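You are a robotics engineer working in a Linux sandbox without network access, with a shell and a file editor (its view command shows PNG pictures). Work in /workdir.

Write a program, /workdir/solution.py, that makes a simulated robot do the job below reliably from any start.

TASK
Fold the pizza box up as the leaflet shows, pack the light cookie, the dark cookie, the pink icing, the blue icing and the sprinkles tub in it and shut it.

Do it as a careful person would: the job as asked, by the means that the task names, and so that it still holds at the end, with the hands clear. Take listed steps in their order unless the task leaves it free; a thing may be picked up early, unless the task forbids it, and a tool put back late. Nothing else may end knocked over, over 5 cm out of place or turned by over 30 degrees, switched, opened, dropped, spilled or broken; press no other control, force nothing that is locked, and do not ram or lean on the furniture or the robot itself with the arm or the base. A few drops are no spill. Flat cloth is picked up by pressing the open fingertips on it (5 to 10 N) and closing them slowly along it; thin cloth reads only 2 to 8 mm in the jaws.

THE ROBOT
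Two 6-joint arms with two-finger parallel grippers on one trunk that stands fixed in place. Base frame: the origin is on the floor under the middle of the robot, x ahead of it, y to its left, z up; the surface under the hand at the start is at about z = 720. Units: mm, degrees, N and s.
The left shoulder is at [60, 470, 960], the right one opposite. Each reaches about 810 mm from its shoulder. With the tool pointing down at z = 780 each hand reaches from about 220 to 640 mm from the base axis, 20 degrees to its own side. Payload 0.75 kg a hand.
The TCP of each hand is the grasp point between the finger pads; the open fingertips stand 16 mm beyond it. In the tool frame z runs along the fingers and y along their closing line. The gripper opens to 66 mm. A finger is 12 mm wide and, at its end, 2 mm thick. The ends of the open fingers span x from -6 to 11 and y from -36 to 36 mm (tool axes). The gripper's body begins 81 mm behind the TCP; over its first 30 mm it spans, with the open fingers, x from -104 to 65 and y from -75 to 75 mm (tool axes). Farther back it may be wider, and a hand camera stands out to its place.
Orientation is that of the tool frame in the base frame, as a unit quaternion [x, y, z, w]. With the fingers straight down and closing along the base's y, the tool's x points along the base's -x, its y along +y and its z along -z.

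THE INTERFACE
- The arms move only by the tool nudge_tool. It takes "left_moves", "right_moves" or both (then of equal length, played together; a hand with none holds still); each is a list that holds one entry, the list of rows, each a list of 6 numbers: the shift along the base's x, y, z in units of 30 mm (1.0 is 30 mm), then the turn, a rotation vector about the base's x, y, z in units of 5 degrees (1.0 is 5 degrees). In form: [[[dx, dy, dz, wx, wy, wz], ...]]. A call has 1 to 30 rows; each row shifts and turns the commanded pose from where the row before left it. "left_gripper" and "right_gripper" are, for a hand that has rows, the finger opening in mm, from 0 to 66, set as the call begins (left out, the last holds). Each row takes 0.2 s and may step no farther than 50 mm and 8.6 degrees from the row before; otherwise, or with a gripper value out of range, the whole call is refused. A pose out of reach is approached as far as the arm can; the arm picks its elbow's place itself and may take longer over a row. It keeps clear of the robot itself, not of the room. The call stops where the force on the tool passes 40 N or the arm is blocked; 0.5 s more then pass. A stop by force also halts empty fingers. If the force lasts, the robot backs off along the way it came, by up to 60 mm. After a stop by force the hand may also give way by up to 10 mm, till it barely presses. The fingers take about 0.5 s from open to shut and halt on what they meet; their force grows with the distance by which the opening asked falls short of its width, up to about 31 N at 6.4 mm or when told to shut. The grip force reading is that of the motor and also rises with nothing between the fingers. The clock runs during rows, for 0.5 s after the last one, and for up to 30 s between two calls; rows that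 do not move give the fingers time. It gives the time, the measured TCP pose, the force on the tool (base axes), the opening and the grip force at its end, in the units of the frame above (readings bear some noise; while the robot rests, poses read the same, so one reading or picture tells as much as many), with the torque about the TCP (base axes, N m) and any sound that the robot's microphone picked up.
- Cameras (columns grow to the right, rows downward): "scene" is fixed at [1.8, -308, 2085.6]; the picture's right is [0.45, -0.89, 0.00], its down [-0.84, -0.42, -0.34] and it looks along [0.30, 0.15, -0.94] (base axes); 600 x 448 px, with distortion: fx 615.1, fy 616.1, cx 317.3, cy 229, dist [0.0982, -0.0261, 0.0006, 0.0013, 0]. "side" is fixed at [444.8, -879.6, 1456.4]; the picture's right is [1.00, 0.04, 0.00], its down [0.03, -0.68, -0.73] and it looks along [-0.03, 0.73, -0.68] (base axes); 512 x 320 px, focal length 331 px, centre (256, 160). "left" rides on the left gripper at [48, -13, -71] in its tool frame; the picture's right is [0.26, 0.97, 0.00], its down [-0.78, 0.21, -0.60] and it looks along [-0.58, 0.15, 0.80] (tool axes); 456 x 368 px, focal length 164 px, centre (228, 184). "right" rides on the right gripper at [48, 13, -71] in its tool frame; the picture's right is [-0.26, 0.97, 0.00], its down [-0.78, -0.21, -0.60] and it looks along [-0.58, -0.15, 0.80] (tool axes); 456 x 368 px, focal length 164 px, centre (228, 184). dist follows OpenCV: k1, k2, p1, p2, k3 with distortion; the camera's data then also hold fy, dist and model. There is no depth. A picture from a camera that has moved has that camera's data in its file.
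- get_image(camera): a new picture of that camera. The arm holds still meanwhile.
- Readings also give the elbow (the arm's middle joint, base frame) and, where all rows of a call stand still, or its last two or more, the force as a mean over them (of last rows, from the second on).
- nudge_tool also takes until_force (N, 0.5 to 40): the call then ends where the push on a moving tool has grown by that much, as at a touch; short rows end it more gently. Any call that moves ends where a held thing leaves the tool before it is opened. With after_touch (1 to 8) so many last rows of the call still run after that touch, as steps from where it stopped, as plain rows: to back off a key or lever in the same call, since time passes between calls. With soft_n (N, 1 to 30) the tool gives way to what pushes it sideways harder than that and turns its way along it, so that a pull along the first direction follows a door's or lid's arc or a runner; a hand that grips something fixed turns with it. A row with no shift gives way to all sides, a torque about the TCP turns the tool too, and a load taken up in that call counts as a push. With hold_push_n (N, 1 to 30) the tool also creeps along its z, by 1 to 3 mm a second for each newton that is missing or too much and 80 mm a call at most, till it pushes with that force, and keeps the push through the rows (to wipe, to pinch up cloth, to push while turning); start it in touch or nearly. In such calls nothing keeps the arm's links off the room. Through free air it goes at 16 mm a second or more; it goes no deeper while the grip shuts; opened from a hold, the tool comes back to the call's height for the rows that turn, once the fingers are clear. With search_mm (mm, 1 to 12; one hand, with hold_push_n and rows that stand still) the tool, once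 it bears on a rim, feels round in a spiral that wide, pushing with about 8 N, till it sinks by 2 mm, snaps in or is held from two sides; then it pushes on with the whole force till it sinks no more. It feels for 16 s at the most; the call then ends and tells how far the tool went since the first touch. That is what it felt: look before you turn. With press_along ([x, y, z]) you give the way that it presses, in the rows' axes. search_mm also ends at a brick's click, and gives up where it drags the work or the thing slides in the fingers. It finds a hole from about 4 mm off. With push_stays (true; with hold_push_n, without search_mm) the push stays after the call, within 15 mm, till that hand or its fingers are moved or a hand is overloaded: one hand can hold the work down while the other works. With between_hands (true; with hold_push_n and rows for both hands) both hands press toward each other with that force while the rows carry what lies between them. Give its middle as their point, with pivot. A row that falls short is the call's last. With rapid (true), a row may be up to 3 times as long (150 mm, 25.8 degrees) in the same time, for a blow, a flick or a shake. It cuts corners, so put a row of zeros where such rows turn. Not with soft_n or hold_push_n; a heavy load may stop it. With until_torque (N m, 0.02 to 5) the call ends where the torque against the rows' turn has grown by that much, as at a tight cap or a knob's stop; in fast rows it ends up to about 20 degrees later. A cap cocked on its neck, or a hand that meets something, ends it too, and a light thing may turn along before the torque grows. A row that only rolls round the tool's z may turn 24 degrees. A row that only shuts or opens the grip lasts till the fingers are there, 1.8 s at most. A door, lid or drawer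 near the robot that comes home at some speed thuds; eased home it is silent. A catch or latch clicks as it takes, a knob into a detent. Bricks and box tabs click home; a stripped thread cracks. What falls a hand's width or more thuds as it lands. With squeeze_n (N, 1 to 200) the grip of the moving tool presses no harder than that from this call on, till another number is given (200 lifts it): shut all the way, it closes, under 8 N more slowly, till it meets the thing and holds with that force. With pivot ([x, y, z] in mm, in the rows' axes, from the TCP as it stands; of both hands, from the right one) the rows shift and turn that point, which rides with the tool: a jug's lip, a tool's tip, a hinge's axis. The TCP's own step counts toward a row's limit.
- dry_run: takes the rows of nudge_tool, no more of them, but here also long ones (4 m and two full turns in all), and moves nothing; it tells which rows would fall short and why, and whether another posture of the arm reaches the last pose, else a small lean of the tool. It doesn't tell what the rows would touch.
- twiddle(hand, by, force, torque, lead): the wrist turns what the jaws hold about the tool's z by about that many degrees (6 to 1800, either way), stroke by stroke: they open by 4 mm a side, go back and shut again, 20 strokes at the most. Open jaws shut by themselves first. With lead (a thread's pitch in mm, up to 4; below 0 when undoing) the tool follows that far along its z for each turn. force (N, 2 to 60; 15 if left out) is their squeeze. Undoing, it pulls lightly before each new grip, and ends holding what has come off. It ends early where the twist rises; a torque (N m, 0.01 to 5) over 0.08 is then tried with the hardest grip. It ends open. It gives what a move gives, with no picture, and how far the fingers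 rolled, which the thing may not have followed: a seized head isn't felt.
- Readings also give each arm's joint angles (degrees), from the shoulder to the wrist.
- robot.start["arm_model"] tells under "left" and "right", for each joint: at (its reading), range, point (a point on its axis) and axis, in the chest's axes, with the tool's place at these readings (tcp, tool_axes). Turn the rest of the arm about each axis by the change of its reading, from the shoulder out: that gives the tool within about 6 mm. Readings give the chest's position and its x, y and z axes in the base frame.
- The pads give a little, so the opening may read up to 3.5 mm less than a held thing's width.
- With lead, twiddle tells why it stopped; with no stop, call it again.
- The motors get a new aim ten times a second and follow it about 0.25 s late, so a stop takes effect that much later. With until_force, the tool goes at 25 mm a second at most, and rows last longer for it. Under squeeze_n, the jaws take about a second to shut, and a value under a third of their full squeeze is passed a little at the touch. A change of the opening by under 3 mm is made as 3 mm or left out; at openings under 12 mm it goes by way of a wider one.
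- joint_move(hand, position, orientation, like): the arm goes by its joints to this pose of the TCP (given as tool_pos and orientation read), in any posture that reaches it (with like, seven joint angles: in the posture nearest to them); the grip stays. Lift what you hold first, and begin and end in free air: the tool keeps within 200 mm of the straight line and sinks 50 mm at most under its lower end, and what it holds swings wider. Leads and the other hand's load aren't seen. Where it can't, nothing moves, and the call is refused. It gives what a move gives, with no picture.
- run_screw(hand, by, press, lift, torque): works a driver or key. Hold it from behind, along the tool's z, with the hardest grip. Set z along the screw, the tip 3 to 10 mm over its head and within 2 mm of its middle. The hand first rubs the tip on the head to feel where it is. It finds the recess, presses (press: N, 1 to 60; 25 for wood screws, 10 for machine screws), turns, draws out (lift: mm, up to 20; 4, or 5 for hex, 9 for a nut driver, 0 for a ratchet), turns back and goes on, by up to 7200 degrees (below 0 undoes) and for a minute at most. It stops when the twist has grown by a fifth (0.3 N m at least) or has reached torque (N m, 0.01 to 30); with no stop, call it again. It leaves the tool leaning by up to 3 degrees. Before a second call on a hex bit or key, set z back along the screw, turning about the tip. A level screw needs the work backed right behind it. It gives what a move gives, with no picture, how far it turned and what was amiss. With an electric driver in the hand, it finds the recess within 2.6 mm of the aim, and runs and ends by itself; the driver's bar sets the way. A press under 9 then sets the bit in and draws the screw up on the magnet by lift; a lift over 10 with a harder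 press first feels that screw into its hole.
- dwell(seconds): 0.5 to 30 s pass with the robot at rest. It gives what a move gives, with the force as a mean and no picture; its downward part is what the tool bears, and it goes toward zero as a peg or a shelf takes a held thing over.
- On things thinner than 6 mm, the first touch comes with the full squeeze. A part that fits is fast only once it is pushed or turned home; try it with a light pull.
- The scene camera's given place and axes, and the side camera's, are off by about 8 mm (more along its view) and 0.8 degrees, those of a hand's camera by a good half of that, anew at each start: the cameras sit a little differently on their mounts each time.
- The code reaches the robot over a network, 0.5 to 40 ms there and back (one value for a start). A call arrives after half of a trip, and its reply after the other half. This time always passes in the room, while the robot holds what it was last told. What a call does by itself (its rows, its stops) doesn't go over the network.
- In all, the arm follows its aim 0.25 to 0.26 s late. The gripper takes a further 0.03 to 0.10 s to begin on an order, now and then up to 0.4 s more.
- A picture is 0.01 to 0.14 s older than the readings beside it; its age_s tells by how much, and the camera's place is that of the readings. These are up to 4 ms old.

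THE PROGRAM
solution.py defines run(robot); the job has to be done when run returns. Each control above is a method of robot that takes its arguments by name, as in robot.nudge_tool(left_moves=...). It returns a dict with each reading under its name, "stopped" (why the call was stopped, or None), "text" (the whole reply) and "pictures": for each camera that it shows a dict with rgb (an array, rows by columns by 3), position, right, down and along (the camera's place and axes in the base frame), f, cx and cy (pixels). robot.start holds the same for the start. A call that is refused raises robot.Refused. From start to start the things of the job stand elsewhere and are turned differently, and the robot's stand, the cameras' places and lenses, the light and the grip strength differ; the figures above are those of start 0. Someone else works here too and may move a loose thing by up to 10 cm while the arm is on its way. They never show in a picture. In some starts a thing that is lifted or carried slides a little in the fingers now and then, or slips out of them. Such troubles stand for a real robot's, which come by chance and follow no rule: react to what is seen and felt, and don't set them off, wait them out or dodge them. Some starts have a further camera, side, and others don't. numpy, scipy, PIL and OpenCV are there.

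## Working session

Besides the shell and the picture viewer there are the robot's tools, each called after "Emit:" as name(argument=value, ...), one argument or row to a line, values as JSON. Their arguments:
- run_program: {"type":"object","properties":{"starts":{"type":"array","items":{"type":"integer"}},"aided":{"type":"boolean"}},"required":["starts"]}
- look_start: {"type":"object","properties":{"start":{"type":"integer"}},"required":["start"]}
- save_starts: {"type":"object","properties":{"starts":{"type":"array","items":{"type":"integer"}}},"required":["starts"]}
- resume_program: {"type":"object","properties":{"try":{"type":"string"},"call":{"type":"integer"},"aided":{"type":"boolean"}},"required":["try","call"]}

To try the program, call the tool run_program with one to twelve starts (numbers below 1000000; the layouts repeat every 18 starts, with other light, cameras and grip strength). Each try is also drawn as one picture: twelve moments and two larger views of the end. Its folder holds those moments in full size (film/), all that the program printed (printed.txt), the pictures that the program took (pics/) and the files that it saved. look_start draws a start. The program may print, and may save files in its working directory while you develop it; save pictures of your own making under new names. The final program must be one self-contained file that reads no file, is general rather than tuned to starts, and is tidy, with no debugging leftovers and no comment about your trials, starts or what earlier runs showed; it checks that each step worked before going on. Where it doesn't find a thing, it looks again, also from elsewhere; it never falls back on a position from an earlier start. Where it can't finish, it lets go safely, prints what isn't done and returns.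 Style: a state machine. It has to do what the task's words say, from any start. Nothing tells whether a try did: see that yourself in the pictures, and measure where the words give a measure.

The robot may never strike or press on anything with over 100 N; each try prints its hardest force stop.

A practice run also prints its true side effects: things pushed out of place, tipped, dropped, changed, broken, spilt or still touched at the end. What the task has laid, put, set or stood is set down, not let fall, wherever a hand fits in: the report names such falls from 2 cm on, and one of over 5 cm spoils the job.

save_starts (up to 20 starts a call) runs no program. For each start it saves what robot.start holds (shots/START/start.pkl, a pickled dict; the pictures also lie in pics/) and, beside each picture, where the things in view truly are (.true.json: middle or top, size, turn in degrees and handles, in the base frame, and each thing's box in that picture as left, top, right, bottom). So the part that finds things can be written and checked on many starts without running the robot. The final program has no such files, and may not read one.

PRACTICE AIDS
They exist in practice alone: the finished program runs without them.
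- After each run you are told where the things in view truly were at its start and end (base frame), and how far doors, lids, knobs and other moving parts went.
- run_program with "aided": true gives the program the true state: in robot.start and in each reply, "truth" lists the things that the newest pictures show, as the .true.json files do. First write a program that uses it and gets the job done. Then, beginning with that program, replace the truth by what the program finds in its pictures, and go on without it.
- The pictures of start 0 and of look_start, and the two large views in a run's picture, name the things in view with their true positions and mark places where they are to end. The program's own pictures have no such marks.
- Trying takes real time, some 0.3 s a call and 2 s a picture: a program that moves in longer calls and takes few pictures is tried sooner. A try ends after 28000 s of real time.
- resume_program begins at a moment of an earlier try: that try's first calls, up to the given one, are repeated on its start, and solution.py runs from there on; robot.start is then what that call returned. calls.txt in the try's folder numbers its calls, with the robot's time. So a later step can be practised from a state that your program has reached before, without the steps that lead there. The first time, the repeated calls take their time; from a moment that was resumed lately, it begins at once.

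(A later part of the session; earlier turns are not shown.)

```bash
cd /workdir; wc -l src/*.py dev/*.py; cat src/a_geometry.py src/b_arm.py
```

```text
    77 src/a_geometry.py
   232 src/b_arm.py
   166 src/c_card.py
   281 src/d_vision.py
    52 src/d_with_things.py
   142 src/e_bench.py
   366 src/f_folding.py
   256 src/g_packing.py
   159 src/h_states.py
   122 dev/arm0.py
    32 dev/base0.py
    71 dev/base1.py
    15 dev/base2.py
    15 dev/cam0.py
    38 dev/dbg.py
    20 dev/e1.py
    27 dev/e2.py
    25 dev/e3.py
    18 dev/e4.py
    18 dev/e5.py
     3 dev/e6.py
     6 dev/e7.py
    44 dev/e8.py
    41 dev/e9.py
    54 dev/f1.py
    67 dev/fit0.py
   135 dev/harness.py
    22 dev/kin0.py
    13 dev/mont.py
     8 dev/o1.py
     8 dev/opts.py
   186 dev/prim0.py
    10 dev/z.py
  2729 total
"""Fold a pizza box from its flat blank, pack five things from the tray into it and shut it.

The robot first calibrates its arms and cameras on the flat blank. From then on a hinged model of
the card is fitted to the pictures after every action, and a state machine picks the next action
from what it sees. Units are mm, degrees, N and s.
"""
from collections import namedtuple
from contextlib import suppress

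import cv2
import numpy as np
from scipy.spatial.transform import Rotation


# ---------------------------------------------------------------------------------------- geometry

X, Y, Z = np.eye(3)
TABLE = 720.
DOWN = np.diag([-1., 1., -1.])


class Trouble(Exception):
    """An action went otherwise than planned."""


class Unreachable(Trouble):
    """An action can't be done with the work where it lies."""


class Slipped(Trouble):
    """What the fingers held has left them."""


def vec(*values):
    return np.array(values, float)


def unit(v):
    return v / np.linalg.norm(v, axis=-1, keepdims=True)


def cos_sin(angle):
    return np.cos(np.radians(angle)), np.sin(np.radians(angle))


def turn(v):
    """The rotation matrix of a rotation vector."""
    return cv2.Rodrigues(np.radians(v))[0]


def turn_of(R):
    """The rotation vector of a rotation matrix."""
    return np.degrees(Rotation.from_matrix(R).as_rotvec())


def tool_axes(closing, pointing):
    """The orientation of a hand whose fingers point and close along these directions."""
    z = unit(pointing)
    y = unit(closing - z * (closing @ z))
    return np.c_[np.cross(y, z), y, z]


def slide(direction):
    """The twist of a shift by one millimetre."""
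    return np.r_[direction, 0, 0, 0]


def spin(axis, point):
    """The twist of a turn by one degree about an axis through a point."""
    return np.radians(np.r_[np.cross(point, axis), axis])


def freedoms(R, point):
    """The six twists along and about the axes of a frame."""
    return [slide(axis) for axis in R.T] + [spin(axis, point) for axis in R.T]


# ---------------------------------------------------------------------------------------- the arms
# A pose is (the point between the fingertips, the tool's axes). An arm's fault is the errors of its
# six joints' zeros, then the shift and the turn of its foot.

SHOULDER = {'left': vec(60, 470, 960), 'right': vec(60, -470, 960)}
JOINT_SIGN = {'left': vec(-1, 1, 1, -1, 1, -1), 'right': np.ones(6)}
UPPER_ARM, FOREARM, HAND = vec(59.62, 0, 299.98), 300., 199.8
TIP = vec(4, 0, 16)
FAULTLESS = np.zeros(12)
FLANGE = np.array([[0, 0, 1], [0, 1, 0], [-1, 0, 0.]])
LOWEST, HIGHEST = vec(-170, -100, 5, -170, 12, -172), vec(170, 67, 170, 170, 123, 172)
HULL = vec((0, 33, 0, 20), (0, -33, 0, 20), (-4, 70, -106, 22), (-4, -70, -106, 22), (-94, 0, -111, 35),
           (51, 0, -101, 32), (-4, 0, -146, 45), (-4, 0, -216, 40))     # balls round the hand: x, y, z, radius
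HEADROOM = {'left': 24, 'right': -14}               # of the hand's body over the table; the left works over the tray
SAG = vec(0, .15, .13, .45, .45, 0)                 # degrees per N m of gravity
GIVE = vec(.35, .1, .11, .35, .5, 2.)               # degrees per N m of push
FRICTION = vec(.18, .45, .55, .22, .3, .25)         # degrees by which a moving joint trails


def links(hand, q, fault=FAULTLESS):
    """The pose at these joint readings, a point on each joint's axis, and the axes."""
    q, shoulder = q + fault[:6], SHOULDER[hand] + fault[6:9]
    waist = turn(fault[9:]) @ turn(q[0] * Z)
    upper = waist @ turn(q[1] * Y)
    fore = upper @ turn((q[2] - 90) * Y)
    rolled = fore @ turn(q[3] * X)
    flange = rolled @ turn(q[4] * Y) @ turn(q[5] * X)
    elbow = shoulder + upper @ UPPER_ARM
    wrist = elbow + FOREARM * fore[:, 0]
    R = flange @ FLANGE
    return ((wrist + R @ (TIP + HAND * Z), R), np.array([shoulder] * 2 + [elbow] + [wrist] * 3),
            np.array([waist[:, 2], upper[:, 1], fore[:, 1], fore[:, 0], rolled[:, 1], flange[:, 0]]))


def joints_for(hand, pose, fault):
    """The joint readings that give a pose, or None where it is out of reach."""
    foot = turn(fault[9:]).T
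    R = foot @ pose[1]
    wrist = foot @ (pose[0] - SHOULDER[hand] - fault[6:9]) - R @ (TIP + HAND * Z)
    out, span, upper = np.hypot(*wrist[:2]), np.linalg.norm(wrist), np.linalg.norm(UPPER_ARM)
    if not 100 < span < upper + FOREARM:
        return None
    rise = np.arctan2(wrist[2], out) + np.arccos((upper ** 2 + span ** 2 - FOREARM ** 2) / (2 * upper * span))
    waist, shoulder, pitch = np.degrees([np.arctan2(wrist[1], wrist[0]), np.arctan2(UPPER_ARM[2], UPPER_ARM[0]) - rise,
                                         np.arctan2(upper * np.sin(rise) - wrist[2], out - upper * np.cos(rise))])
    M = (turn(waist * Z) @ turn(pitch * Y)).T @ R @ FLANGE.T
    bends = np.arctan2(M[1, 0], -M[2, 0]), np.arccos(np.clip(M[0, 0], -1, 1)), np.arctan2(M[0, 1], M[0, 2])
    return vec(waist, shoulder, pitch + 90 - shoulder, *np.degrees(bends)) - fault[:6]


def weight_torques(hand, q):
    """What the arm's own weight puts on each joint, in N m."""
    (_, R), points, axes = links(hand, q)
    shoulder, elbow, wrist = points[1:4]
    masses = ((.8, .3 * shoulder + .7 * elbow), (.8, .65 * elbow + .35 * wrist), (.32, .15 * elbow + .85 * wrist),
              (.41, wrist + 50 * R[:, 2]), (.45, wrist + 110 * R[:, 2] - 12 * R[:, 0]))
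    torques = np.zeros(6)
    for last, (mass, centre) in enumerate(masses, 2):
        torques[:last] += (np.cross(centre - points[:last], -9.81e-3 * mass * Z) * axes[:last]).sum(1)
    return torques


def hull(pose):
    """The middles of the balls that enclose the hand."""
    return pose[0] + HULL[:, :3] @ pose[1].T


def shifted(pose, shift):
    return pose[0] + shift, pose[1]


def drawn_back(pose, distance):
    """The pose moved back along the fingers."""
    return shifted(pose, -distance * pose[1][:, 2])


class Arm:
    """Moves one hand, making up for its joints' zero errors, their sag and their friction."""

    def __init__(self, robot, hand, fault):
        self.robot, self.hand, self.fault, self.reading = robot, hand, fault, robot.start
        self.longer, self.clicks = 0., 0
        self.resume()

    def resume(self):
        """Takes the arm's measured posture as its aim."""
        self.q, self.way, self.trim, self.push = self.joints, np.zeros(6), np.zeros(6), np.zeros(3)
        self.command = links(self.hand, self.feed())[0]

    @property
    def joints(self):
        return np.delete(self.reading[self.hand + '_joint angles'], 2) * JOINT_SIGN[self.hand]

    @property
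    def gap(self):
        return self.reading[self.hand + '_finger_gap']

    @property
    def pose(self):
        return self.pose_at(self.joints)

    @property
    def aim(self):
        return self.pose_at(self.q)

    def pose_at(self, q):
        return drawn_back(links(self.hand, q, self.fault)[0], -self.longer)

    def joints_at(self, pose):
        return joints_for(self.hand, drawn_back(pose, self.longer), self.fault)

    def margin(self, pose):
        """How far a pose is from the joints' limits and from the robot's frame; below 0 it can't be had."""
        q = self.joints_at(pose)
        if q is None:
            return -99.
        x, y, z = hull(pose).T
        if (z - HULL[:, 3])[2:].min() < TABLE + HEADROOM[self.hand]:
            return -50.
        beam = np.hypot(np.maximum(x - 150, 0), np.maximum(z - 833, 0)) - 30
        pedestal = np.hypot(x - 60, y - SHOULDER[self.hand][1]) - 110
        trunk = np.hypot(np.maximum(x - 120, 0), np.maximum(abs(y) - 80, 0)) - 30
        return min((q - LOWEST).min(), (HIGHEST - q).min(), (np.array([beam, pedestal, trunk]) - HULL[:, 3]).min() / 2)

    def easiest(self, plan, styles, allowed=lambda poses: True, least=1):
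        """The style for which the arm best reaches all the poses of plan(*style), and those poses."""
        best = None
        for style in styles:
            poses = plan(*style)
            if all(self.margin(pose) > least for pose in poses) and allowed(poses):
                best, least = (style, poses), min(map(self.margin, poses))
                if least > 22:
                    break
        if best is None:
            raise Unreachable(f'the {self.hand} hand finds no way to reach the work')
        return best

    def solve(self, pose):
        if self.margin(pose) < -3:
            raise Trouble(f'the {self.hand} hand cannot reach {pose[0].round()}')
        return self.joints_at(pose)

    def feed(self):
        """The joint angles to ask for so that the arm comes to rest at its aim, with its push."""
        (tip, _), points, axes = links(self.hand, self.q)
        weight = weight_torques(self.hand, self.q)
        friction = FRICTION + vec(0, .085 * abs(weight[1]), 0, 0, 0, 0)
        push = np.cross(axes, tip - points) @ self.push / 1000
        return self.q - SAG * weight + friction * self.way + GIVE * push + self.trim

    def note(self, reading):
        self.reading = reading
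        self.clicks += sum(line.count('click') for line in reading['text'].splitlines() if line.startswith('heard'))
        if reading['stopped']:
            self.resume()
            if 'left the tool' in reading['stopped']:
                raise Slipped(f'the {self.hand} hand has lost its hold')
            raise Trouble(f'the {self.hand} hand was stopped')

    def jump(self, pose):
        """Goes through free air by the joints."""
        q = self.solve(pose)
        self.q, self.way, self.trim, self.push = q, np.sign(q - self.joints), np.zeros(6), np.zeros(3)
        asked = self.feed()
        tip, R = self.command = links(self.hand, asked)[0]
        self.note(self.robot.joint_move(
            hand=self.hand, position=(tip - R @ TIP).tolist(), orientation=Rotation.from_matrix(R).as_quat().tolist(),
            like=np.insert(asked * JOINT_SIGN[self.hand], 2, 0).tolist()))

    def rows(self):
        """The rows that lead from the last command to the present aim."""
        (tip, R), (last_tip, last_R) = links(self.hand, self.feed())[0], self.command
        shift, swing = tip - last_tip - (R - last_R) @ TIP, turn_of(R @ last_R.T)
        count = int(max(np.linalg.norm(shift) / 49, np.linalg.norm(swing) / 8.5)) + 1
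        self.command = tip, R
        return [(np.r_[shift / 30, swing / 5] / count).tolist()] * count

    def send(self, rows, gap=None, squeeze=200):
        grip = {} if gap is None else {self.hand + '_gripper': float(gap), 'squeeze_n': squeeze}
        for k in range(0, len(rows), 30):
            self.note(self.robot.nudge_tool(**{self.hand + '_moves': [rows[k:k + 30]]}, **grip))

    def follow(self, poses, push=None, gap=None):
        """Goes through the poses, while its push (N, a vector) changes evenly to the one given."""
        postures = [self.solve(pose) for pose in poses]
        pushes = np.linspace(self.push, self.push if push is None else push, len(poses) + 1)[1:]
        rows = []
        for q, self.push in zip(postures, pushes):
            self.q, self.way = q, np.clip(self.way + (q - self.q) / .05, -1, 1)
            rows += self.rows()
        self.send(rows, gap)

    def line(self, pose, step=25, swing=6, **more):
        """Goes straight to a pose and slows down at the end."""
        tip, R = self.aim
        shift, rotation = pose[0] - tip, turn_of(pose[1] @ R.T)
        count = int(max(np.linalg.norm(shift) / step, np.linalg.norm(rotation) / swing)) + 1
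        shares = np.r_[1:count, count - .35, count - .08, count] / count if count > 1 else [1]
        self.follow([(tip + share * shift, turn(share * rotation) @ R) for share in shares], **more)

    def shift(self, shift, **more):
        self.line(shifted(self.aim, shift), **more)

    def press(self, push):
        self.follow([self.aim], push)

    def bear(self, poses, push):
        """Goes through the poses and keeps up the push by following the work as it yields; gives that shift."""
        way, sunk = unit(push), 0.
        for part in [poses[:1]] + [poses[k:k + 5] for k in range(0, len(poses), 5)]:
            self.follow([shifted(pose, sunk * way) for pose in part], push)
            sunk = np.clip(sunk + (self.pose[0] - self.aim[0]) @ way, 0, 9)
        return sunk * way

    def grip(self, gap, rows=2, squeeze=200):
        self.send([[0.] * 6] * rows, gap, squeeze)

    def hold(self, seconds):
        self.note(self.robot.dwell(seconds=seconds))

    def settle(self):
        """Works off what the joints still lack of their aim."""
        for _ in range(3):
            miss = self.q - self.joints
            off = abs(miss) > .12 * vec(1, 1, 1, 2, 2, 4)
            if not off.any():
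                return
            self.trim += np.where(off & (np.sign(miss) == np.sign(self.way)), .8 * miss, 0)
            self.way = np.where(off, np.sign(miss), self.way)
            self.send(self.rows())
```

```bash
cd /workdir; cat src/c_card.py src/d_with_things.py src/e_bench.py
```

```text
# ---------------------------------------------------------------------------------------- the card

NEAR, FAR = 1, -1       # the box's two sides, along its x axis
BACK, FRONT = 1, -1     # its two ends, along its y axis
HALF_THICKNESS = 1.5
WALL, RIDGE, LID = 48.2, 6.6, 182.3
HALF_WIDTH, HALF_LENGTH, LID_HALF_WIDTH = 91.5, 96.5, 86.6


def blank_parts():
    """name: (parent, point on the crease, direction away from the parent, outline) on the flat blank."""
    def whole(*half):
        return list(half) + [(-x, y) for x, y in half[::-1]]

    def handed(side, *outline):
        return [(side * x, y) for x, y in outline][::side]

    parts = {
        'base': (None, (0, 0), (0, 0), whole((91.5, -96.5), (91.5, 96.5))),
        'front': ('base', (0, -96.5), (0, -1), whole((91.5, -144.7), (91.5, -96.5))),
        'ridge': ('front', (0, -144.7), (0, -1), whole((88, -151.3), (91.5, -144.7))),
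        'inner': ('ridge', (0, -151.3), (0, -1),
                  whole((33, -199), (33, -202), (66, -202), (66, -199), (86, -199), (88, -151.3))),
        'back': ('base', (0, 96.5), (0, 1), whole((91.5, 96.5), (91.5, 144.7))),
        'lid': ('back', (0, 144.7), (0, 1), whole((86.6, 144.7), (86.6, 327))),
        'flap': ('lid', (0, 327), (0, 1), whole((80, 327), (68, 368))),
    }
    for side in (NEAR, FAR):
        parts['side', side] = ('base', (side * 91.5, 0), (side, 0),
                               handed(side, (91.5, -93.3), (139.5, -93.3), (139.5, 93.3), (91.5, 93.3)))
        parts['ear', side, FRONT] = (('side', side), (0, -93.3), (0, -1),
                                     handed(side, (94.5, -93.3), (94.5, -155), (126, -155), (137, -137), (137, -93.3)))
        parts['ear', side, BACK] = (('side', side), (0, 93.3), (0, 1),
                                    handed(side, (137, 93.3), (137, 131), (126, 149), (94.5, 149), (94.5, 93.3)))
        parts['wing', side] = ('lid', (side * 86.6, 0), (side, 0),
                               handed(side, (86.6, 149), (100, 158), (113, 173), (125, 195), (125, 306), (86.6, 320)))
    return parts


class Blank:
    """The flat blank: its parts, a map of them, and points along their cut edges and creases."""
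    CORNER = vec(-150, -215)

    def __init__(self):
        parts = blank_parts()
        self.names = list(parts)
        self.parent = [self.names.index(p[0] or 'base') for p in parts.values()]
        self.crease = np.array([(*p[1], 0) for p in parts.values()], float)
        self.axis = np.cross([(*p[2], 0) for p in parts.values()], Z)
        self.carries = np.eye(len(parts), dtype=bool)
        for k in range(len(parts) - 1, 0, -1):
            self.carries[self.parent[k]] |= self.carries[k]
        self.map = np.full((600, 300), -1, np.int16)
        for k, (*_, outline) in enumerate(parts.values()):
            cv2.fillPoly(self.map, [np.round(outline - self.CORNER).astype(np.int32)], k)
        marks = []
        for k, (*_, outline) in enumerate(parts.values()):
            for a, b in zip(np.array(outline), np.roll(outline, -1, 0)):
                length, along = np.linalg.norm(b - a), unit(b - a)
                out = vec(along[1], -along[0])
                for s in np.linspace(3, length - 3, int(length / 5.5)) if length > 11 else ():
                    beside = self.part_at(a + s * along + 1.8 * out)
                    if beside < 0 or (k and beside == self.parent[k]):
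                        marks.append((*(a + s * along), 0, *along, 0, k, beside >= 0))
        marks = np.array(marks)
        self.point, self.along = marks[:, :3], marks[:, 3:6]
        self.part, self.fold = marks[:, 6].astype(int), marks[:, 7] > 0

    def part_at(self, points):
        cell = np.clip(np.round(points - self.CORNER), 0, (299, 599)).astype(int)
        return self.map[cell[..., 1], cell[..., 0]]


BLANK = Blank()


class Crease:
    """A crease: a point on it, the way its part points when flat, and the way that it folds."""

    def __init__(self, origin, out, up):
        self.origin, self.out, self.up, self.axis = origin, out, up, np.cross(out, up)

    def ray(self, angle):
        cos, sin = cos_sin(angle)
        return cos * self.out + sin * self.up

    def at(self, out, up, angle=0):
        """A point that turns with the part: so far along it, and so far off its inner face."""
        return self.origin + out * self.ray(angle) + up * self.ray(angle + 90)

    def hand(self, tip, lean, tilt=0, flip=1):
        """A pose closing across the crease: leaning about it, tilted along it, and either way round."""
        return tip, turn(tilt * self.ray(lean)) @ tool_axes(flip * self.ray(lean), -self.ray(lean + 90))


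class Box:
    """Where the card lies (x, y, yaw) and how far each of its creases is folded."""

    def __init__(self, values):
        self.values = np.array(values, float)
        self.middle, self.yaw = vec(*self.values[:2], TABLE), self.values[2]
        self.axes = turn(self.yaw * Z)
        R, origin = [self.axes], [self.middle + HALF_THICKNESS * Z]
        for parent, crease, axis, angle in zip(BLANK.parent[1:], BLANK.crease[1:], BLANK.axis[1:], self.values[3:]):
            R.append(R[parent] @ turn(angle * axis))
            origin.append(origin[parent] + (R[parent] - R[-1]) @ crease)
        self.R, self.origin = np.array(R), np.array(origin)

    @property
    def slope(self):
        """How steeply the back wall and the lid rise together."""
        return self['back'] + self['lid'] * LID / (LID + WALL)

    @staticmethod
    def flat(x, y, yaw):
        return Box(np.r_[x, y, yaw, np.zeros(len(BLANK.names) - 1)])

    @staticmethod
    def index(name):
        return BLANK.names.index(name) + 2

    def __getitem__(self, name):
        return self.values[self.index(name)]

    def with_angles(self, angles):
        values = self.values.copy()
        for name, angle in angles.items():
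            values[self.index(name)] = angle
        return Box(values)

    def sloped(self, slope):
        return self.with_angles({'back': slope, 'lid': 0})

    def placed(self, x, y, yaw):
        return Box(np.r_[x, y, yaw, self.values[3:]])

    def at(self, *point):
        """A point given in the box's frame, whose origin is on the table under the base's middle."""
        return self.middle + self.axes @ vec(*point)

    def crease(self, name, along=0):
        """A part's crease, with its origin at this place along it (as on the flat blank)."""
        k = BLANK.names.index(name)
        R, origin = self.R[BLANK.parent[k]], self.origin[BLANK.parent[k]]
        return Crease(origin + R @ (BLANK.crease[k] + along * abs(BLANK.axis[k])), R @ np.cross(Z, BLANK.axis[k]), R[:, 2])

    def points(self):
        """Points along all of its edges."""
        return self.origin[BLANK.part] + np.einsum('nij,nj->ni', self.R[BLANK.part], BLANK.point)

    def twists(self):
        """How the card moves with each of the values."""
        creases = [spin(R @ axis, origin + R @ crease)
                   for R, origin, axis, crease in zip(self.R, self.origin, BLANK.axis, BLANK.crease)]
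        return np.array([slide(X), slide(Y), spin(Z, self.middle)] + creases[1:])

    def hides(self, points, eye):
        """Which of the points some part of the card hides from the eye."""
        near = (points[None] - self.origin[:, None]) @ self.R
        far = (eye - self.origin)[:, None] @ self.R
        crosses = (near[..., 2] * far[..., 2] < 0) & (abs(near[..., 2]) > 2)
        share = near[..., 2:] / np.where(crosses[..., None], near[..., 2:] - far[..., 2:], 1)
        hit = BLANK.part_at((near + share * (far - near))[..., :2])
        return (crosses & (hit == np.arange(len(self.R))[:, None])).any(0)




# ---------------------------------------------------------------------------------------- seeing the things
# A colour is the logarithms of red to green, of blue to green and of brightness, against the table's grey.

Thing = namedtuple('Thing', 'name colour radius height squeeze slots')
COOKIE = dict(radius=27, height=16, squeeze=4, slots=((36, 40), (36, -36)))
TUB = dict(radius=21, height=23, squeeze=6, slots=((-47, 52), (-29, 2), (-47, -48)))
THINGS = [Thing('light cookie', (.21, -.43, .05), **COOKIE), Thing('dark cookie', (.29, -.12, -.86), **COOKIE),
          Thing('pink icing', (.39, .19, -.05), **TUB), Thing('blue icing', (-.5, .25, .05), **TUB),
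          Thing('sprinkles tub', (.12, -.85, .25), **TUB)]
TEAL = (-.8, .02, -.3)
PALETTE = [thing.colour for thing in THINGS] + [TEAL, (-.45, .02, -.2), (0, 0, .2), (.03, -.04, -.5), (0, 0, -1.3)]
TRAY_FLOOR, BOX_FLOOR = 4, 3
WORKTOP = vec(460, -90), vec(225, 470)      # middle and half size of the region where things are sought


def coloured(view, colour):
    """Where in the picture this is the nearest colour of the palette."""
    red, green, blue = np.moveaxis(np.log(view.rgb + 12.), 2, 0)
    seen = np.dstack([red - green, blue - green, green])
    grey = (np.hypot(red - green, blue - green) < .25) & (green > np.median(green))
    seen -= np.median(seen[grey], 0) if grey.any() else 0
    misses = [(((seen - entry) * (1, 1.3, .25)) ** 2).sum(2) for entry in PALETTE]
    return ((np.argmin(misses, 0) == PALETTE.index(colour)) & (np.min(misses, 0) < .4)).astype(np.float32)


def map_of(view, colour, middle, half, height):
    """A map, at a millimetre a cell, of where a colour lies at this height; and the cells' places."""
    xs, ys = (np.arange(m - h, m + h + 1) for m, h in zip(middle, half))
    places = np.dstack(np.meshgrid(xs, ys, [TABLE + height], indexing='ij'))
    return view.read(coloured(view, colour), view.project(places)), places


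def find_thing(view, thing, middle, half, floor=TRAY_FLOOR):
    """Where a thing stands, as the place that most looks like a disc of its colour; None if there is none."""
    shown, places = map_of(view, thing.colour, middle, half, floor + .8 * thing.height)
    distance = np.hypot(*np.mgrid[-40:41, -40:41]) - (thing.radius - 2)
    disc, ring = np.clip(.5 - distance / 6, 0, 1), (distance > 5) & (distance < 12)
    score = cv2.filter2D(shown, -1, disc / disc.sum() - ring / ring.sum(), borderType=cv2.BORDER_CONSTANT)
    return places.reshape(-1, 3)[score.argmax()] * (1, 1, 0) + (TABLE + floor) * Z if score.max() > .4 else None


def find_tray(view):
    """The tray's corners."""
    shown, places = map_of(view, TEAL, *WORKTOP, 8)
    patches = cv2.findContours(cv2.morphologyEx((shown > .5).astype(np.uint8), cv2.MORPH_OPEN, np.ones((7, 7))),
                               cv2.RETR_EXTERNAL, cv2.CHAIN_APPROX_SIMPLE)[0]
    patches = [patch for patch in patches if cv2.contourArea(patch) > 1000]
    if not patches:
        raise Trouble('the tray is not to be seen')
    return (cv2.boxPoints(cv2.minAreaRect(np.concatenate(patches)))[:, ::-1] + places[0, 0, :2]).astype(np.float32)
# ---------------------------------------------------------------------------------------- looking and getting about

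PARKED = {'left': (vec(350, 330, 985), DOWN), 'right': (vec(400, -680, 950), DOWN)}


def gazing(target, R, distance):
    """The pose from which the hand's camera sees a target, clear of the fingers, at this distance."""
    return target - R @ (vec(44, 0, -87) + distance * unit(vec(-.15, 0, 1))), R


class Bench:
    """The two arms, the cameras and what is known of the card."""

    def __init__(self, robot):
        self.robot, self.rig = robot, Rig(robot.start)
        self.left, self.right = (Arm(robot, hand, self.rig.values[Rig.FAULT[hand]]) for hand in ('left', 'right'))
        self.box = Box.flat(400, -250, 180)
        self.stale, self.unsure, self.outcomes, self.tray = False, [], [], None

    def view(self, camera):
        arm = {'left': self.left, 'right': self.right}.get(camera)
        if arm:
            arm.grip(66, rows=1)
        return View(self.rig, camera, self.robot.get_image(camera=camera)['pictures'][camera], arm and arm.joints)

    def room(self, pose):
        """How far the hand would be from the card and from whatever is low on the table."""
        balls = hull(pose)
        to_card = np.linalg.norm(balls[:, None] - self.box.points(), axis=2).min(1)
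        return (np.minimum(to_card, balls[:, 2] - TABLE - 25) - HULL[:, 3]).min()

    def travel(self, arm, pose):
        """Takes an empty hand to a pose in free air, over the top of the card."""
        here = arm.aim
        needed = min(20, self.room(here) - 3, self.room(pose) - 3)
        for rise, fall in sorted(grid(*[np.arange(0, 161, 40)] * 2), key=sum):
            start, end = shifted(here, rise * Z), shifted(pose, fall * Z)
            if min(arm.margin(start) + 99 * (rise == 0), arm.margin(end)) < -3:
                continue
            way = np.linspace(arm.joints_at(start) if rise else arm.q, arm.joints_at(end), 16)
            if min(self.room(arm.pose_at(q)) for q in way) > needed:
                break
        else:
            raise Trouble(f'the {arm.hand} hand finds no free way')
        if rise:
            arm.line(start, step=45)
        try:
            arm.jump(end)
        except self.robot.Refused:
            for q in way[3::4]:
                arm.jump(arm.pose_at(q))
        if fall:
            arm.line(pose, step=45)

    def park(self, arm):
        self.travel(arm, PARKED[arm.hand])

    def stations(self, arm, count):
        """A short tour of widely different postures from which the hand's camera sees the flat blank."""
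        poses = []
        for y, distance, heading, tilt, way in grid((-130, 60, 250), (200, 290), np.arange(0, 360, 45), (0, 25, 45),
                                                    np.arange(0, 360, 60)):
            pose = gazing(self.box.at(0, y, 0), turn(tilt * vec(*cos_sin(way), 0)) @ turn(heading * Z) @ DOWN, distance)
            if arm.margin(pose) > 10 and self.room(pose) > 40 and (hull(pose)[:, 0] + HULL[:, 3]).max() < 600:
                poses.append(pose)
        q = np.array([arm.joints_at(pose) for pose in poses]) * vec(3, 2, 2, 1, 2, .7)
        chosen = [np.linalg.norm(q - q.mean(0), axis=1).argmin()]
        while len(chosen) < count:
            chosen.append(np.linalg.norm(q[:, None] - q[chosen], axis=2).min(1).argmax())
        tour = [chosen.pop(0)]
        while chosen:
            tour.append(chosen.pop(np.linalg.norm(q[chosen] - q[tour[-1]], axis=1).argmin()))
        return [poses[k] for k in tour]

    def feel_fingers(self):
        """Finds the right hand's true length by touching the blank."""
        arm, heights = self.right, []
        arm.grip(0)
        for y in (-40, 120):
            def plan(x, heading):
                return [(self.box.at(x, y, z), turn(heading * Z) @ DOWN) for z in (70, 12, -2)]
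            _, (above, near, under) = arm.easiest(plan, grid((0, 60, -60), (0, 45, -45)))
            self.travel(arm, above)
            arm.line(near)
            arm.line(under, step=5)
            heights.append(arm.pose[0][2] - TABLE - 2 * HALF_THICKNESS)
            arm.line(above)
        arm.longer += np.mean(heights)
        self.stale = True

    def look(self):
        """Finds the card anew; where creases have been worked on, the right hand's camera looks from two ends."""
        arm, views = self.right, []
        lid_work = any(BLANK.carries[BLANK.names.index('back'), BLANK.names.index(name)] for name in self.unsure)
        y = 170 if lid_work and self.box.slope < 60 else 0
        for tilt in (30, -30) if self.unsure else ():
            def plan(lean, heading):
                R = turn(tilt * self.box.axes[:, 0]) @ turn((self.box.yaw + 180 + heading) * Z) @ turn(lean * Y) @ DOWN
                return [gazing(self.box.at(0, y, 25 + y / 4), R, 270)]
            self.travel(arm, arm.easiest(plan, grid((0, -15, 15), (0, 25, -25)))[1][0])
            views.append(self.view('right'))
        self.park(arm)
        views.insert(0, self.view('scene'))
        guesses = [self.box.with_angles(angles) for angles in ({}, *self.outcomes)]
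        self.box = max((track(guess, views, self.unsure) for guess in guesses), key=lambda box: support(box, views))
        if agreement(self.box, views) < .45:
            self.unsure = BLANK.names[1:]
            raise Trouble('the card is not to be seen as expected')
        self.stale, self.unsure, self.outcomes = False, [], []

    def expect(self, angles, *otherwise):
        """Notes which creases an action works on, where it should leave them, and how else it may turn out."""
        self.box, self.outcomes = self.box.with_angles(angles), otherwise
        self.unsure = [name for name in BLANK.names if name in angles or name in self.unsure]

    def approach(self, arm, pose, gap):
        """Goes to the pose from which an action begins, and makes sure that the card has not been moved."""
        arm.grip(gap, rows=1)
        self.travel(arm, pose)
        self.stale = True
        seen = track(self.box, [self.view('scene')])
        if np.linalg.norm((seen.values - self.box.values)[:3] * (1, 1, 2)) > 5:
            raise Trouble('the card has been moved')

    def pin(self):
        """The left hand holds the box down by the ridge of its front wall."""
        def plan(pitch, roll, x, heading):
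            pointing = self.box.axes @ turn(heading * Z) @ vec(0, *cos_sin(-pitch))
            on = self.box.at(x, -92, 50), tool_axes(np.cross(pointing, Z), pointing) @ turn(roll * Z)
            return [shifted(on, 45 * Z), on]

        arm = self.left
        _, (above, on) = arm.easiest(plan, grid((52, 45), (0, 90, -90), (0, 30, 60), (10, -10, 30, -30)))
        self.approach(arm, above, 0)
        arm.line(on, step=15)
        arm.press(-10 * Z)

    def unpin(self):
        self.left.shift(45 * Z, push=0 * Z)
        self.park(self.left)
```

```bash
cd /workdir; cat src/g_packing.py src/h_states.py
```

```text
# ---------------------------------------------------------------------------------------- packing

GRIP_HEIGHT = 5         # of the fingertips over the floor on which a thing stands


class Packer(Folder):
    """Finds the five things and sets them in the box, with whichever hand reaches."""

    def __init__(self, robot):
        super().__init__(robot)
        self.places, self.taken_at = {}, {}

    def in_box(self, point, inset):
        return abs((point - self.box.middle) @ self.box.axes)[:2].max() < 80 - inset

    def in_tray(self, point):
        """How far inside the tray's rim a point is."""
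        return cv2.pointPolygonTest(self.tray, tuple(point[:2]), True)

    def on_floor(self, point):
        """The point of the box's floor, the tray or the table that is under this one."""
        return vec(*point[:2], TABLE + (BOX_FLOOR if self.in_box(point, -10) else TRAY_FLOOR * (self.in_tray(point) > 0)))

    def find_things(self):
        """Finds the things in a view of the scene; for what that doesn't show, the hands' cameras look too."""
        view = self.view('scene')
        self.tray = find_tray(view)
        self.places = {thing: find_thing(view, thing, *WORKTOP) for thing in THINGS}
        for arm, target in ((self.left, vec(*self.tray.mean(0), TABLE)), (self.right, self.box.middle),
                            (self.left, vec(300, 100, TABLE)), (self.right, vec(330, -330, TABLE))):
            missing = [thing for thing in THINGS if self.places[thing] is None]
            if not missing:
                break
            with suppress(Unreachable):
                self.travel(arm, arm.easiest(
                    lambda heading, lean: [gazing(target, turn(heading * Z) @ turn(lean * Y) @ DOWN, 300)],
                    grid((0, 40, -40), (0, -20)))[1][0])
                view = self.view(arm.hand)
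                self.places.update({thing: find_thing(view, thing, *WORKTOP) for thing in missing})
                self.park(arm)
        for thing, place in self.places.items():
            if place is None:
                raise Trouble(f'the {thing.name} is not to be seen')
            self.places[thing] = self.on_floor(place)

    def gap_around(self, thing, point):
        """How much room the thing would have at this point from the other things."""
        return min(np.linalg.norm((point - place)[:2]) - other.radius - thing.radius
                   for other, place in self.places.items() if other != thing)

    def packed(self, thing):
        return self.in_box(self.places[thing], thing.radius - 2) and self.gap_around(thing, self.places[thing]) > -8

    def free_slots(self, thing):
        """The thing's free slots in the box; if things lie in all of them, the roomiest place."""
        slots = [self.box.at(*slot, BOX_FLOOR) for slot in thing.slots]
        places = [self.box.at(*xy, BOX_FLOOR) for xy in grid(*[np.linspace(-1, 1, 21) * (72 - thing.radius)] * 2)]
        return ([slot for slot in slots if self.gap_around(thing, slot) > 5]
                or [max(places, key=lambda place: self.gap_around(thing, place))])

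    def free_spots(self, thing):
        """Free places on the tray and the table, those first that lie best for both hands."""
        card = self.box.points()[:, :2]
        spots = [self.on_floor(vec(*xy, 0)) for xy in grid(np.arange(280, 521, 15), np.arange(-130, 131, 15))]
        spots = [spot for spot in spots if abs(self.in_tray(spot)) > thing.radius + 16 and self.gap_around(thing, spot) > 20
                 and np.linalg.norm(card - spot[:2], axis=1).min() > thing.radius + 25 and not self.in_box(spot, -20)]
        return sorted(spots, key=lambda spot: max(np.linalg.norm(spot - shoulder) for shoulder in SHOULDER.values()))

    def grasps(self, arm, start, goals):
        """The hand's orientation for taking a thing, the best of the goals, and the orientation for setting it down."""
        def plan(goal, tilt, heading, swing):
            taking, between, setting = (turn((self.box.yaw + 90 + heading + share * swing) * Z) @ turn(tilt * Y) @ DOWN
                                        for share in (1, .5, 0))
            return [(start + GRIP_HEIGHT * Z, taking), (start + 55 * Z, taking), ((start + goal) / 2 + 65 * Z, between),
                    (goal + 65 * Z, setting), (goal + GRIP_HEIGHT * Z, setting)]

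        def clears_card(pose):
            return (np.linalg.norm(hull(pose)[2:, None] - card, axis=2).min(1) - HULL[2:, 3]).min() > -6

        card = self.box.points()
        ways = [(goal, tilt, heading + half, swing) for tilt in (0, 14, -14, 28, -28) for heading in (0, 20, -20, 40, -40)
                for half in (0, 180) for swing in (0, 30, -30, 60, -60) for goal in goals]
        (goal, *_), poses = arm.easiest(plan, ways, lambda poses: clears_card(poses[0]) and clears_card(poses[-1]), 6)
        return poses[0][1], goal, poses[-1][1]

    def pack(self, thing):
        """Sets a thing in the box; where neither hand reaches both, one hand first brings it within the other's reach."""
        start, slots = self.places[thing], self.free_slots(thing)
        for arm in (self.left, self.right):
            with suppress(Unreachable):
                return self.transfer(arm, thing, *self.grasps(arm, start, slots))
        for spot in self.free_spots(thing)[:12:3]:
            with suppress(Unreachable):
                self.grasps(self.right, spot, slots)
                return self.transfer(self.left, thing, *self.grasps(self.left, start, [spot]))
        raise Unreachable(f'neither hand can bring the {thing.name} to the box')

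    def take_thing(self, arm, thing, R):
        """Centres the open hand over a thing by its camera, feels for the floor and grips it gently."""
        place = self.places[thing]
        self.approach(arm, (place + 55 * Z, R), 66)
        for _ in range(4):
            arm.settle()
            seen = find_thing(self.view(arm.hand), thing, place[:2], (50, 50), place[2] - TABLE)
            if seen is None or np.linalg.norm(seen - place) > 20:
                raise Trouble(f'the {thing.name} has been moved')
            place, off = seen, np.linalg.norm((seen - arm.pose[0])[:2])
            arm.line((place + (thing.height + 12) * Z, R))
            if off < 2 and arm.pose[0][2] < place[2] + 45:
                break
        arm.settle()
        arm.line((place + 8 * Z, R), step=10)
        arm.line((place - 3 * Z, R), step=4)
        floor = arm.pose[0][2] - place[2]
        if floor > 10:
            raise Trouble(f'a finger has met the {thing.name}')
        arm.line((place + (floor + GRIP_HEIGHT) * Z, R))
        arm.grip(0, rows=8, squeeze=thing.squeeze)
        if not -8 < arm.gap - 2 * thing.radius < 4:
            raise Trouble(f'the fingers missed the {thing.name}')
        return floor

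    def transfer(self, arm, thing, taking, goal, setting):
        """Carries a thing to a goal, no higher than the other things and the box's walls ask, and sets it down."""
        floor = self.take_thing(arm, thing, taking)
        start, _ = self.taken_at[arm] = arm.aim
        end, card = goal + (floor + GRIP_HEIGHT) * Z, self.box.points()
        way = []
        for share in np.linspace(0, 1, int(np.linalg.norm(end - start) / 18) + 3):
            point = start + share * (end - start)
            beside = np.maximum(np.linalg.norm((card - point)[:, :2], axis=1) - thing.radius - 14, 0)
            height = max(32, (card[:, 2] - TABLE + 8 - beside).max())
            way.append((point + height * Z, turn(share * turn_of(setting @ taking.T)) @ taking))
        try:
            arm.line(way[0], step=12)
            arm.follow(way)
            arm.settle()
            arm.line((end - 2 * Z, setting), step=10)
        except Slipped:
            del self.taken_at[arm]
            raise
        arm.grip(2 * thing.radius + 9, rows=3)
        del self.taken_at[arm]
        arm.line((goal + 75 * Z, setting), step=15)
        self.park(arm)

    def put_back(self, arm):
        """Sets what the hand still holds down where it was taken."""
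        if arm in self.taken_at:
            pose = self.taken_at.pop(arm)
            arm.line((vec(*arm.aim[0][:2], TABLE + 70), arm.aim[1]))
            arm.line(shifted(pose, 60 * Z))
            arm.line(pose, step=12)


# ---------------------------------------------------------------------------------------- shutting

class Shutter(Packer):
    """The right hand swings the lid over from behind; the left holds the box and then tucks the flap in."""

    def __init__(self, robot):
        super().__init__(robot)
        self.pressed = False

    def on_lid(self, back, lid, out, off=0):
        """A point of the lid's outer face with its two creases at these angles."""
        return self.box.with_angles({'back': back}).crease('lid').at(out, -HALF_THICKNESS - off, lid)

    def from_behind(self, pitch, roll=0):
        """The orientation of a hand that points to the box's front and so steeply down."""
        return tool_axes(-self.box.axes[:, 0], -self.box.crease('back').ray(pitch)) @ turn(roll * Z)

    def from_front(self, y, z, pitch, heading, flip):
        """The pose of shut fingers that point into the box over its front wall."""
        pointing = self.box.axes @ turn(heading * Z) @ vec(0, *cos_sin(-pitch))
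        return self.box.at(0, y, z), tool_axes(flip * self.box.axes[:, 1], pointing)

    def lid_swing(self):
        """The poses in which the fingers get behind the lid and push it two thirds shut."""
        def pose(back, lid, out, off=0):
            pitch = np.interp(back + lid, (90, 180), (40, 75))
            R = self.from_behind(pitch)
            return self.on_lid(back, lid, out, off) - np.interp(back + lid - pitch, (80, 100), (5.5, -5.5)) * R[:, 0], R

        back, lid = self.box['back'], min(self.box['lid'], 60)
        return ([pose(back, lid, 225 - 2 * lid, 25 + max(lid, 0)), pose(back, lid, 160 - lid, 25)]
                + [pose(back + k * (90 - back), lid, 160 - lid, max(18 - 36 * k, 0)) for k in np.linspace(0, 1, 15)]
                + [pose(90, angle, 160 - angle) for angle in np.linspace(lid, 62, 16)])

    def lid_hold(self, roll):
        """The poses in which the fingers slide to the lid's hinge and spread there."""
        def pose(share, gap=0):
            lid, out, pitch = vec(62, 98, 64) + share * vec(6, -30, 14)
            return (self.on_lid(90, lid, out) - (gap / 2 + 5.5 - 4.5 * share) * self.from_behind(pitch)[:, 0],
                    self.from_behind(pitch, share * roll))

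        return [pose(share) for share in np.linspace(0, 1, 16)], {gap: pose(1, gap) for gap in (15, 30, 45, 60)}

    def shut_lid(self):
        left, right = self.left, self.right

        def flat(lid, roll):
            return self.on_lid(89, lid + 1, 37), self.from_behind(lid, roll)

        def left_plan(*style):
            return [self.from_front(y, z, *style) for y, z in ((-92, 95), (-92, 50), (-135, 92), (-120, 78), (-100, 66), (-83, 55))]

        _, (above, pin, clear, *tuck) = left.easiest(left_plan, grid((55, 48), (12, 25), FLIPS))
        outside, *swing = self.lid_swing()
        (roll,), _ = right.easiest(lambda roll: [outside, *swing, flat(69, roll), flat(90, roll)], [(90,), (-90,)])
        slide_back, spread = self.lid_hold(roll)
        self.approach(left, above, 0)
        left.line(pin, step=15)
        left.press(-10 * Z)
        self.approach(right, outside, 30)
        self.expect({'back': 87, 'lid': 89, 'flap': 90}, {'back': 57, 'lid': 56, 'flap': 65})
        right.line(swing[0])
        right.follow(swing[1:])
        right.grip(0)
        right.follow(slide_back, push=-2 * Z)
        for gap, pose in spread.items():
            right.line(pose, gap=gap)
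        right.line(flat(69, roll), swing=3)
        right.press(-12 * Z)
        left.shift(3 * Z, push=0 * Z)
        left.line(shifted(drawn_back(left.aim, 15), -15 * self.box.axes[:, 1]))
        left.line(clear)
        left.line(tuck[0])
        left.line(tuck[1], step=5, push=2 * self.box.axes[:, 1])
        left.line(tuck[2], step=5, push=3 * self.box.axes[:, 1])
        left.settle()
        for lid in (74, 78, 82, 85):
            right.line(flat(lid, roll), swing=2)
        left.line(drawn_back(left.aim, 70), push=0 * Z)
        right.line(flat(90, roll), swing=2)
        right.hold(SET_TIME)
        right.shift(70 * Z, push=0 * Z)
        self.park(left)

    def press_lid(self):
        """Presses the lid's front edge down flush."""
        arm = self.right

        def plan(heading, lean):
            return [(self.box.at(0, -68, z), turn(heading * Z) @ turn(lean * Y) @ DOWN) for z in (105, 50)]

        _, (above, on) = arm.easiest(plan, grid((0, 45), (0, -15, -30)))
        self.approach(arm, above, 0)
        self.expect({'back': 88, 'lid': 93})
        arm.line(on, step=8)
        arm.press(-10 * Z)
        arm.hold(SET_TIME)
        arm.line(above, push=0 * Z)
        self.pressed = True

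# ---------------------------------------------------------------------------------------- the state machine
# Where the right arm best reaches each piece of work: the box's x, y and yaw.

FOR_SIDES, FOR_FRONT = vec(405, -325, 162), vec(412, -385, 187)
FOR_WING, FOR_FLAP = {FAR: vec(365, -222, 167), NEAR: vec(405, -205, 190)}, vec(402, -205, 187)
FOR_PACKING, FOR_LID = vec(365, -70, 183), vec(370, -150, 183)
EARS = [('ear', side, end) for end in (FRONT, BACK) for side in (NEAR, FAR)]


class Job(Shutter):
    """Each state looks at its part of the job. It acts on it and comes again, or hands on to the next state."""
    TRIES = {'survey': 4, 'sides': 16, 'ears': 24, 'front_wall': 16, 'back_wall': 6, 'wings': 14, 'flap': 6,
             'packing': 30, 'lid': 12}

    def __init__(self, robot):
        super().__init__(robot)
        self.state, self.visits = 'survey', dict.fromkeys(self.TRIES, 0)

    def run(self):
        while self.state != 'done':
            self.visits[self.state] += 1
            if self.visits[self.state] > self.TRIES[self.state]:
                self.give_up()
                return
            self.step()

    def step(self):
        try:
            if self.stale:
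                self.look()
            self.state = getattr(self, self.state)() or self.state
        except (Trouble, self.robot.Refused) as trouble:
            print(f'{self.state}: {trouble}')
            self.visits[self.state] += 2
            self.let_go()

    def let_go(self):
        """Frees both hands after trouble."""
        for arm in (self.right, self.left):
            for move in (lambda: self.put_back(arm), lambda: arm.grip(66, rows=3),
                         lambda: arm.line(drawn_back(arm.aim, 50), push=0 * Z), lambda: self.park(arm)):
                try:
                    if np.linalg.norm(arm.aim[0] - PARKED[arm.hand][0]) > 40:
                        move()
                except (Trouble, self.robot.Refused):
                    arm.resume()

    def give_up(self):
        self.let_go()
        states = list(self.TRIES)
        print('Not done:', ', '.join(states[states.index(self.state):]))

    def slide_to(self, place):
        if max(self.box['side', NEAR], self.box['side', FAR]) > 80:
            self.move_box(place)
        else:
            self.move_blank(place)

    def work(self, place, action, *args):
        """Does an action if the card is in reach and about at this place; else slides it there."""
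        place = place - Y * max(0, self.box.placed(*place).points()[:, 1].max() + 10 - self.tray[:, 1].min())
        off = place - self.box.values[:3]
        if np.hypot(*off[:2]) < 40 and abs(off[2]) < 12:
            with suppress(Unreachable):
                return action(*args)
        self.slide_to(place)

    def survey(self):
        """Finds the blank and calibrates both arms and the cameras on it."""
        self.rig.values[:] = 0
        for arm in (self.left, self.right):
            arm.jump(PARKED[arm.hand])
        views = [self.view('scene')]
        self.box = find_blank(views[0])
        for arm, count in ((self.right, 13), (self.left, 9)):
            for pose in self.stations(arm, count):
                self.travel(arm, pose)
                views.append(self.view(arm.hand))
            self.park(arm)
        if abs(find_blank(self.view('scene')).values - self.box.values).max() > 2:
            raise Trouble('the blank has been moved')
        self.box, good = calibrate(self.box, views)
        if len(good) < .75 * len(views):
            raise Trouble('the views of the blank disagree')
        self.tray = find_tray(views[0])
        self.feel_fingers()
        return 'sides'

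    def sides(self):
        low = [side for side in (NEAR, FAR) if self.box['side', side] < 80.5]
        if not low:
            return 'ears'
        angle = self.box['side', low[0]]
        if angle < 35:
            self.work(FOR_SIDES, self.lift_side, low[0])
        else:
            self.work(FOR_SIDES, self.stand_side, low[0], 145 if angle < 78 else 149)

    def ears(self):
        low = [ear for ear in EARS if self.box[ear] < 73]
        if not low:
            return 'front_wall'
        self.work(FOR_FRONT, self.fold_ear, *low[0][1:])

    def front_wall(self):
        front, fold = self.box['front'], self.box['ridge'] + self.box['inner']
        if front > 80 and fold > 150:
            if self.tabs < 2 and self.visits['front_wall'] < 11:
                self.work(FOR_FRONT, self.seat_tabs)
            elif not self.level:
                self.work(FOR_FRONT, self.level_ridge)
            else:
                return 'back_wall'
        elif fold > 45:
            self.tabs = 0
            self.work(FOR_FRONT, self.lock_front)
        elif front > 40:
            self.work(FOR_FRONT, self.roll_front)
        elif front > 15:
            self.work(FOR_FRONT, self.raise_front)
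        else:
            self.work(FOR_FRONT, self.tip_over, FRONT)

    def back_wall(self):
        if self.box.slope > 12:
            return 'wings'
        self.work(FOR_FRONT, self.tip_over, BACK)

    def wings(self):
        low = [side for side in (FAR, NEAR) if self.box['wing', side] < 85]
        if not low:
            return 'flap'
        self.work(FOR_WING[low[0]], self.fold_wing, low[0])

    def flap(self):
        if self.box['flap'] > 50:
            return 'packing'
        self.work(FOR_FLAP, self.fold_flap)

    def packing(self):
        self.find_things()
        loose = [thing for thing in THINGS if not self.packed(thing)]
        if not loose:
            return 'lid'
        self.work(FOR_PACKING, self.pack, loose[0])

    def lid(self):
        tucked = self.box['back'] > 78 and self.box['lid'] > 78
        if tucked and self.pressed:
            return 'done'
        if tucked:
            self.press_lid()
        else:
            self.work(FOR_LID, self.shut_lid)


def run(robot):
    Job(robot).run()
```

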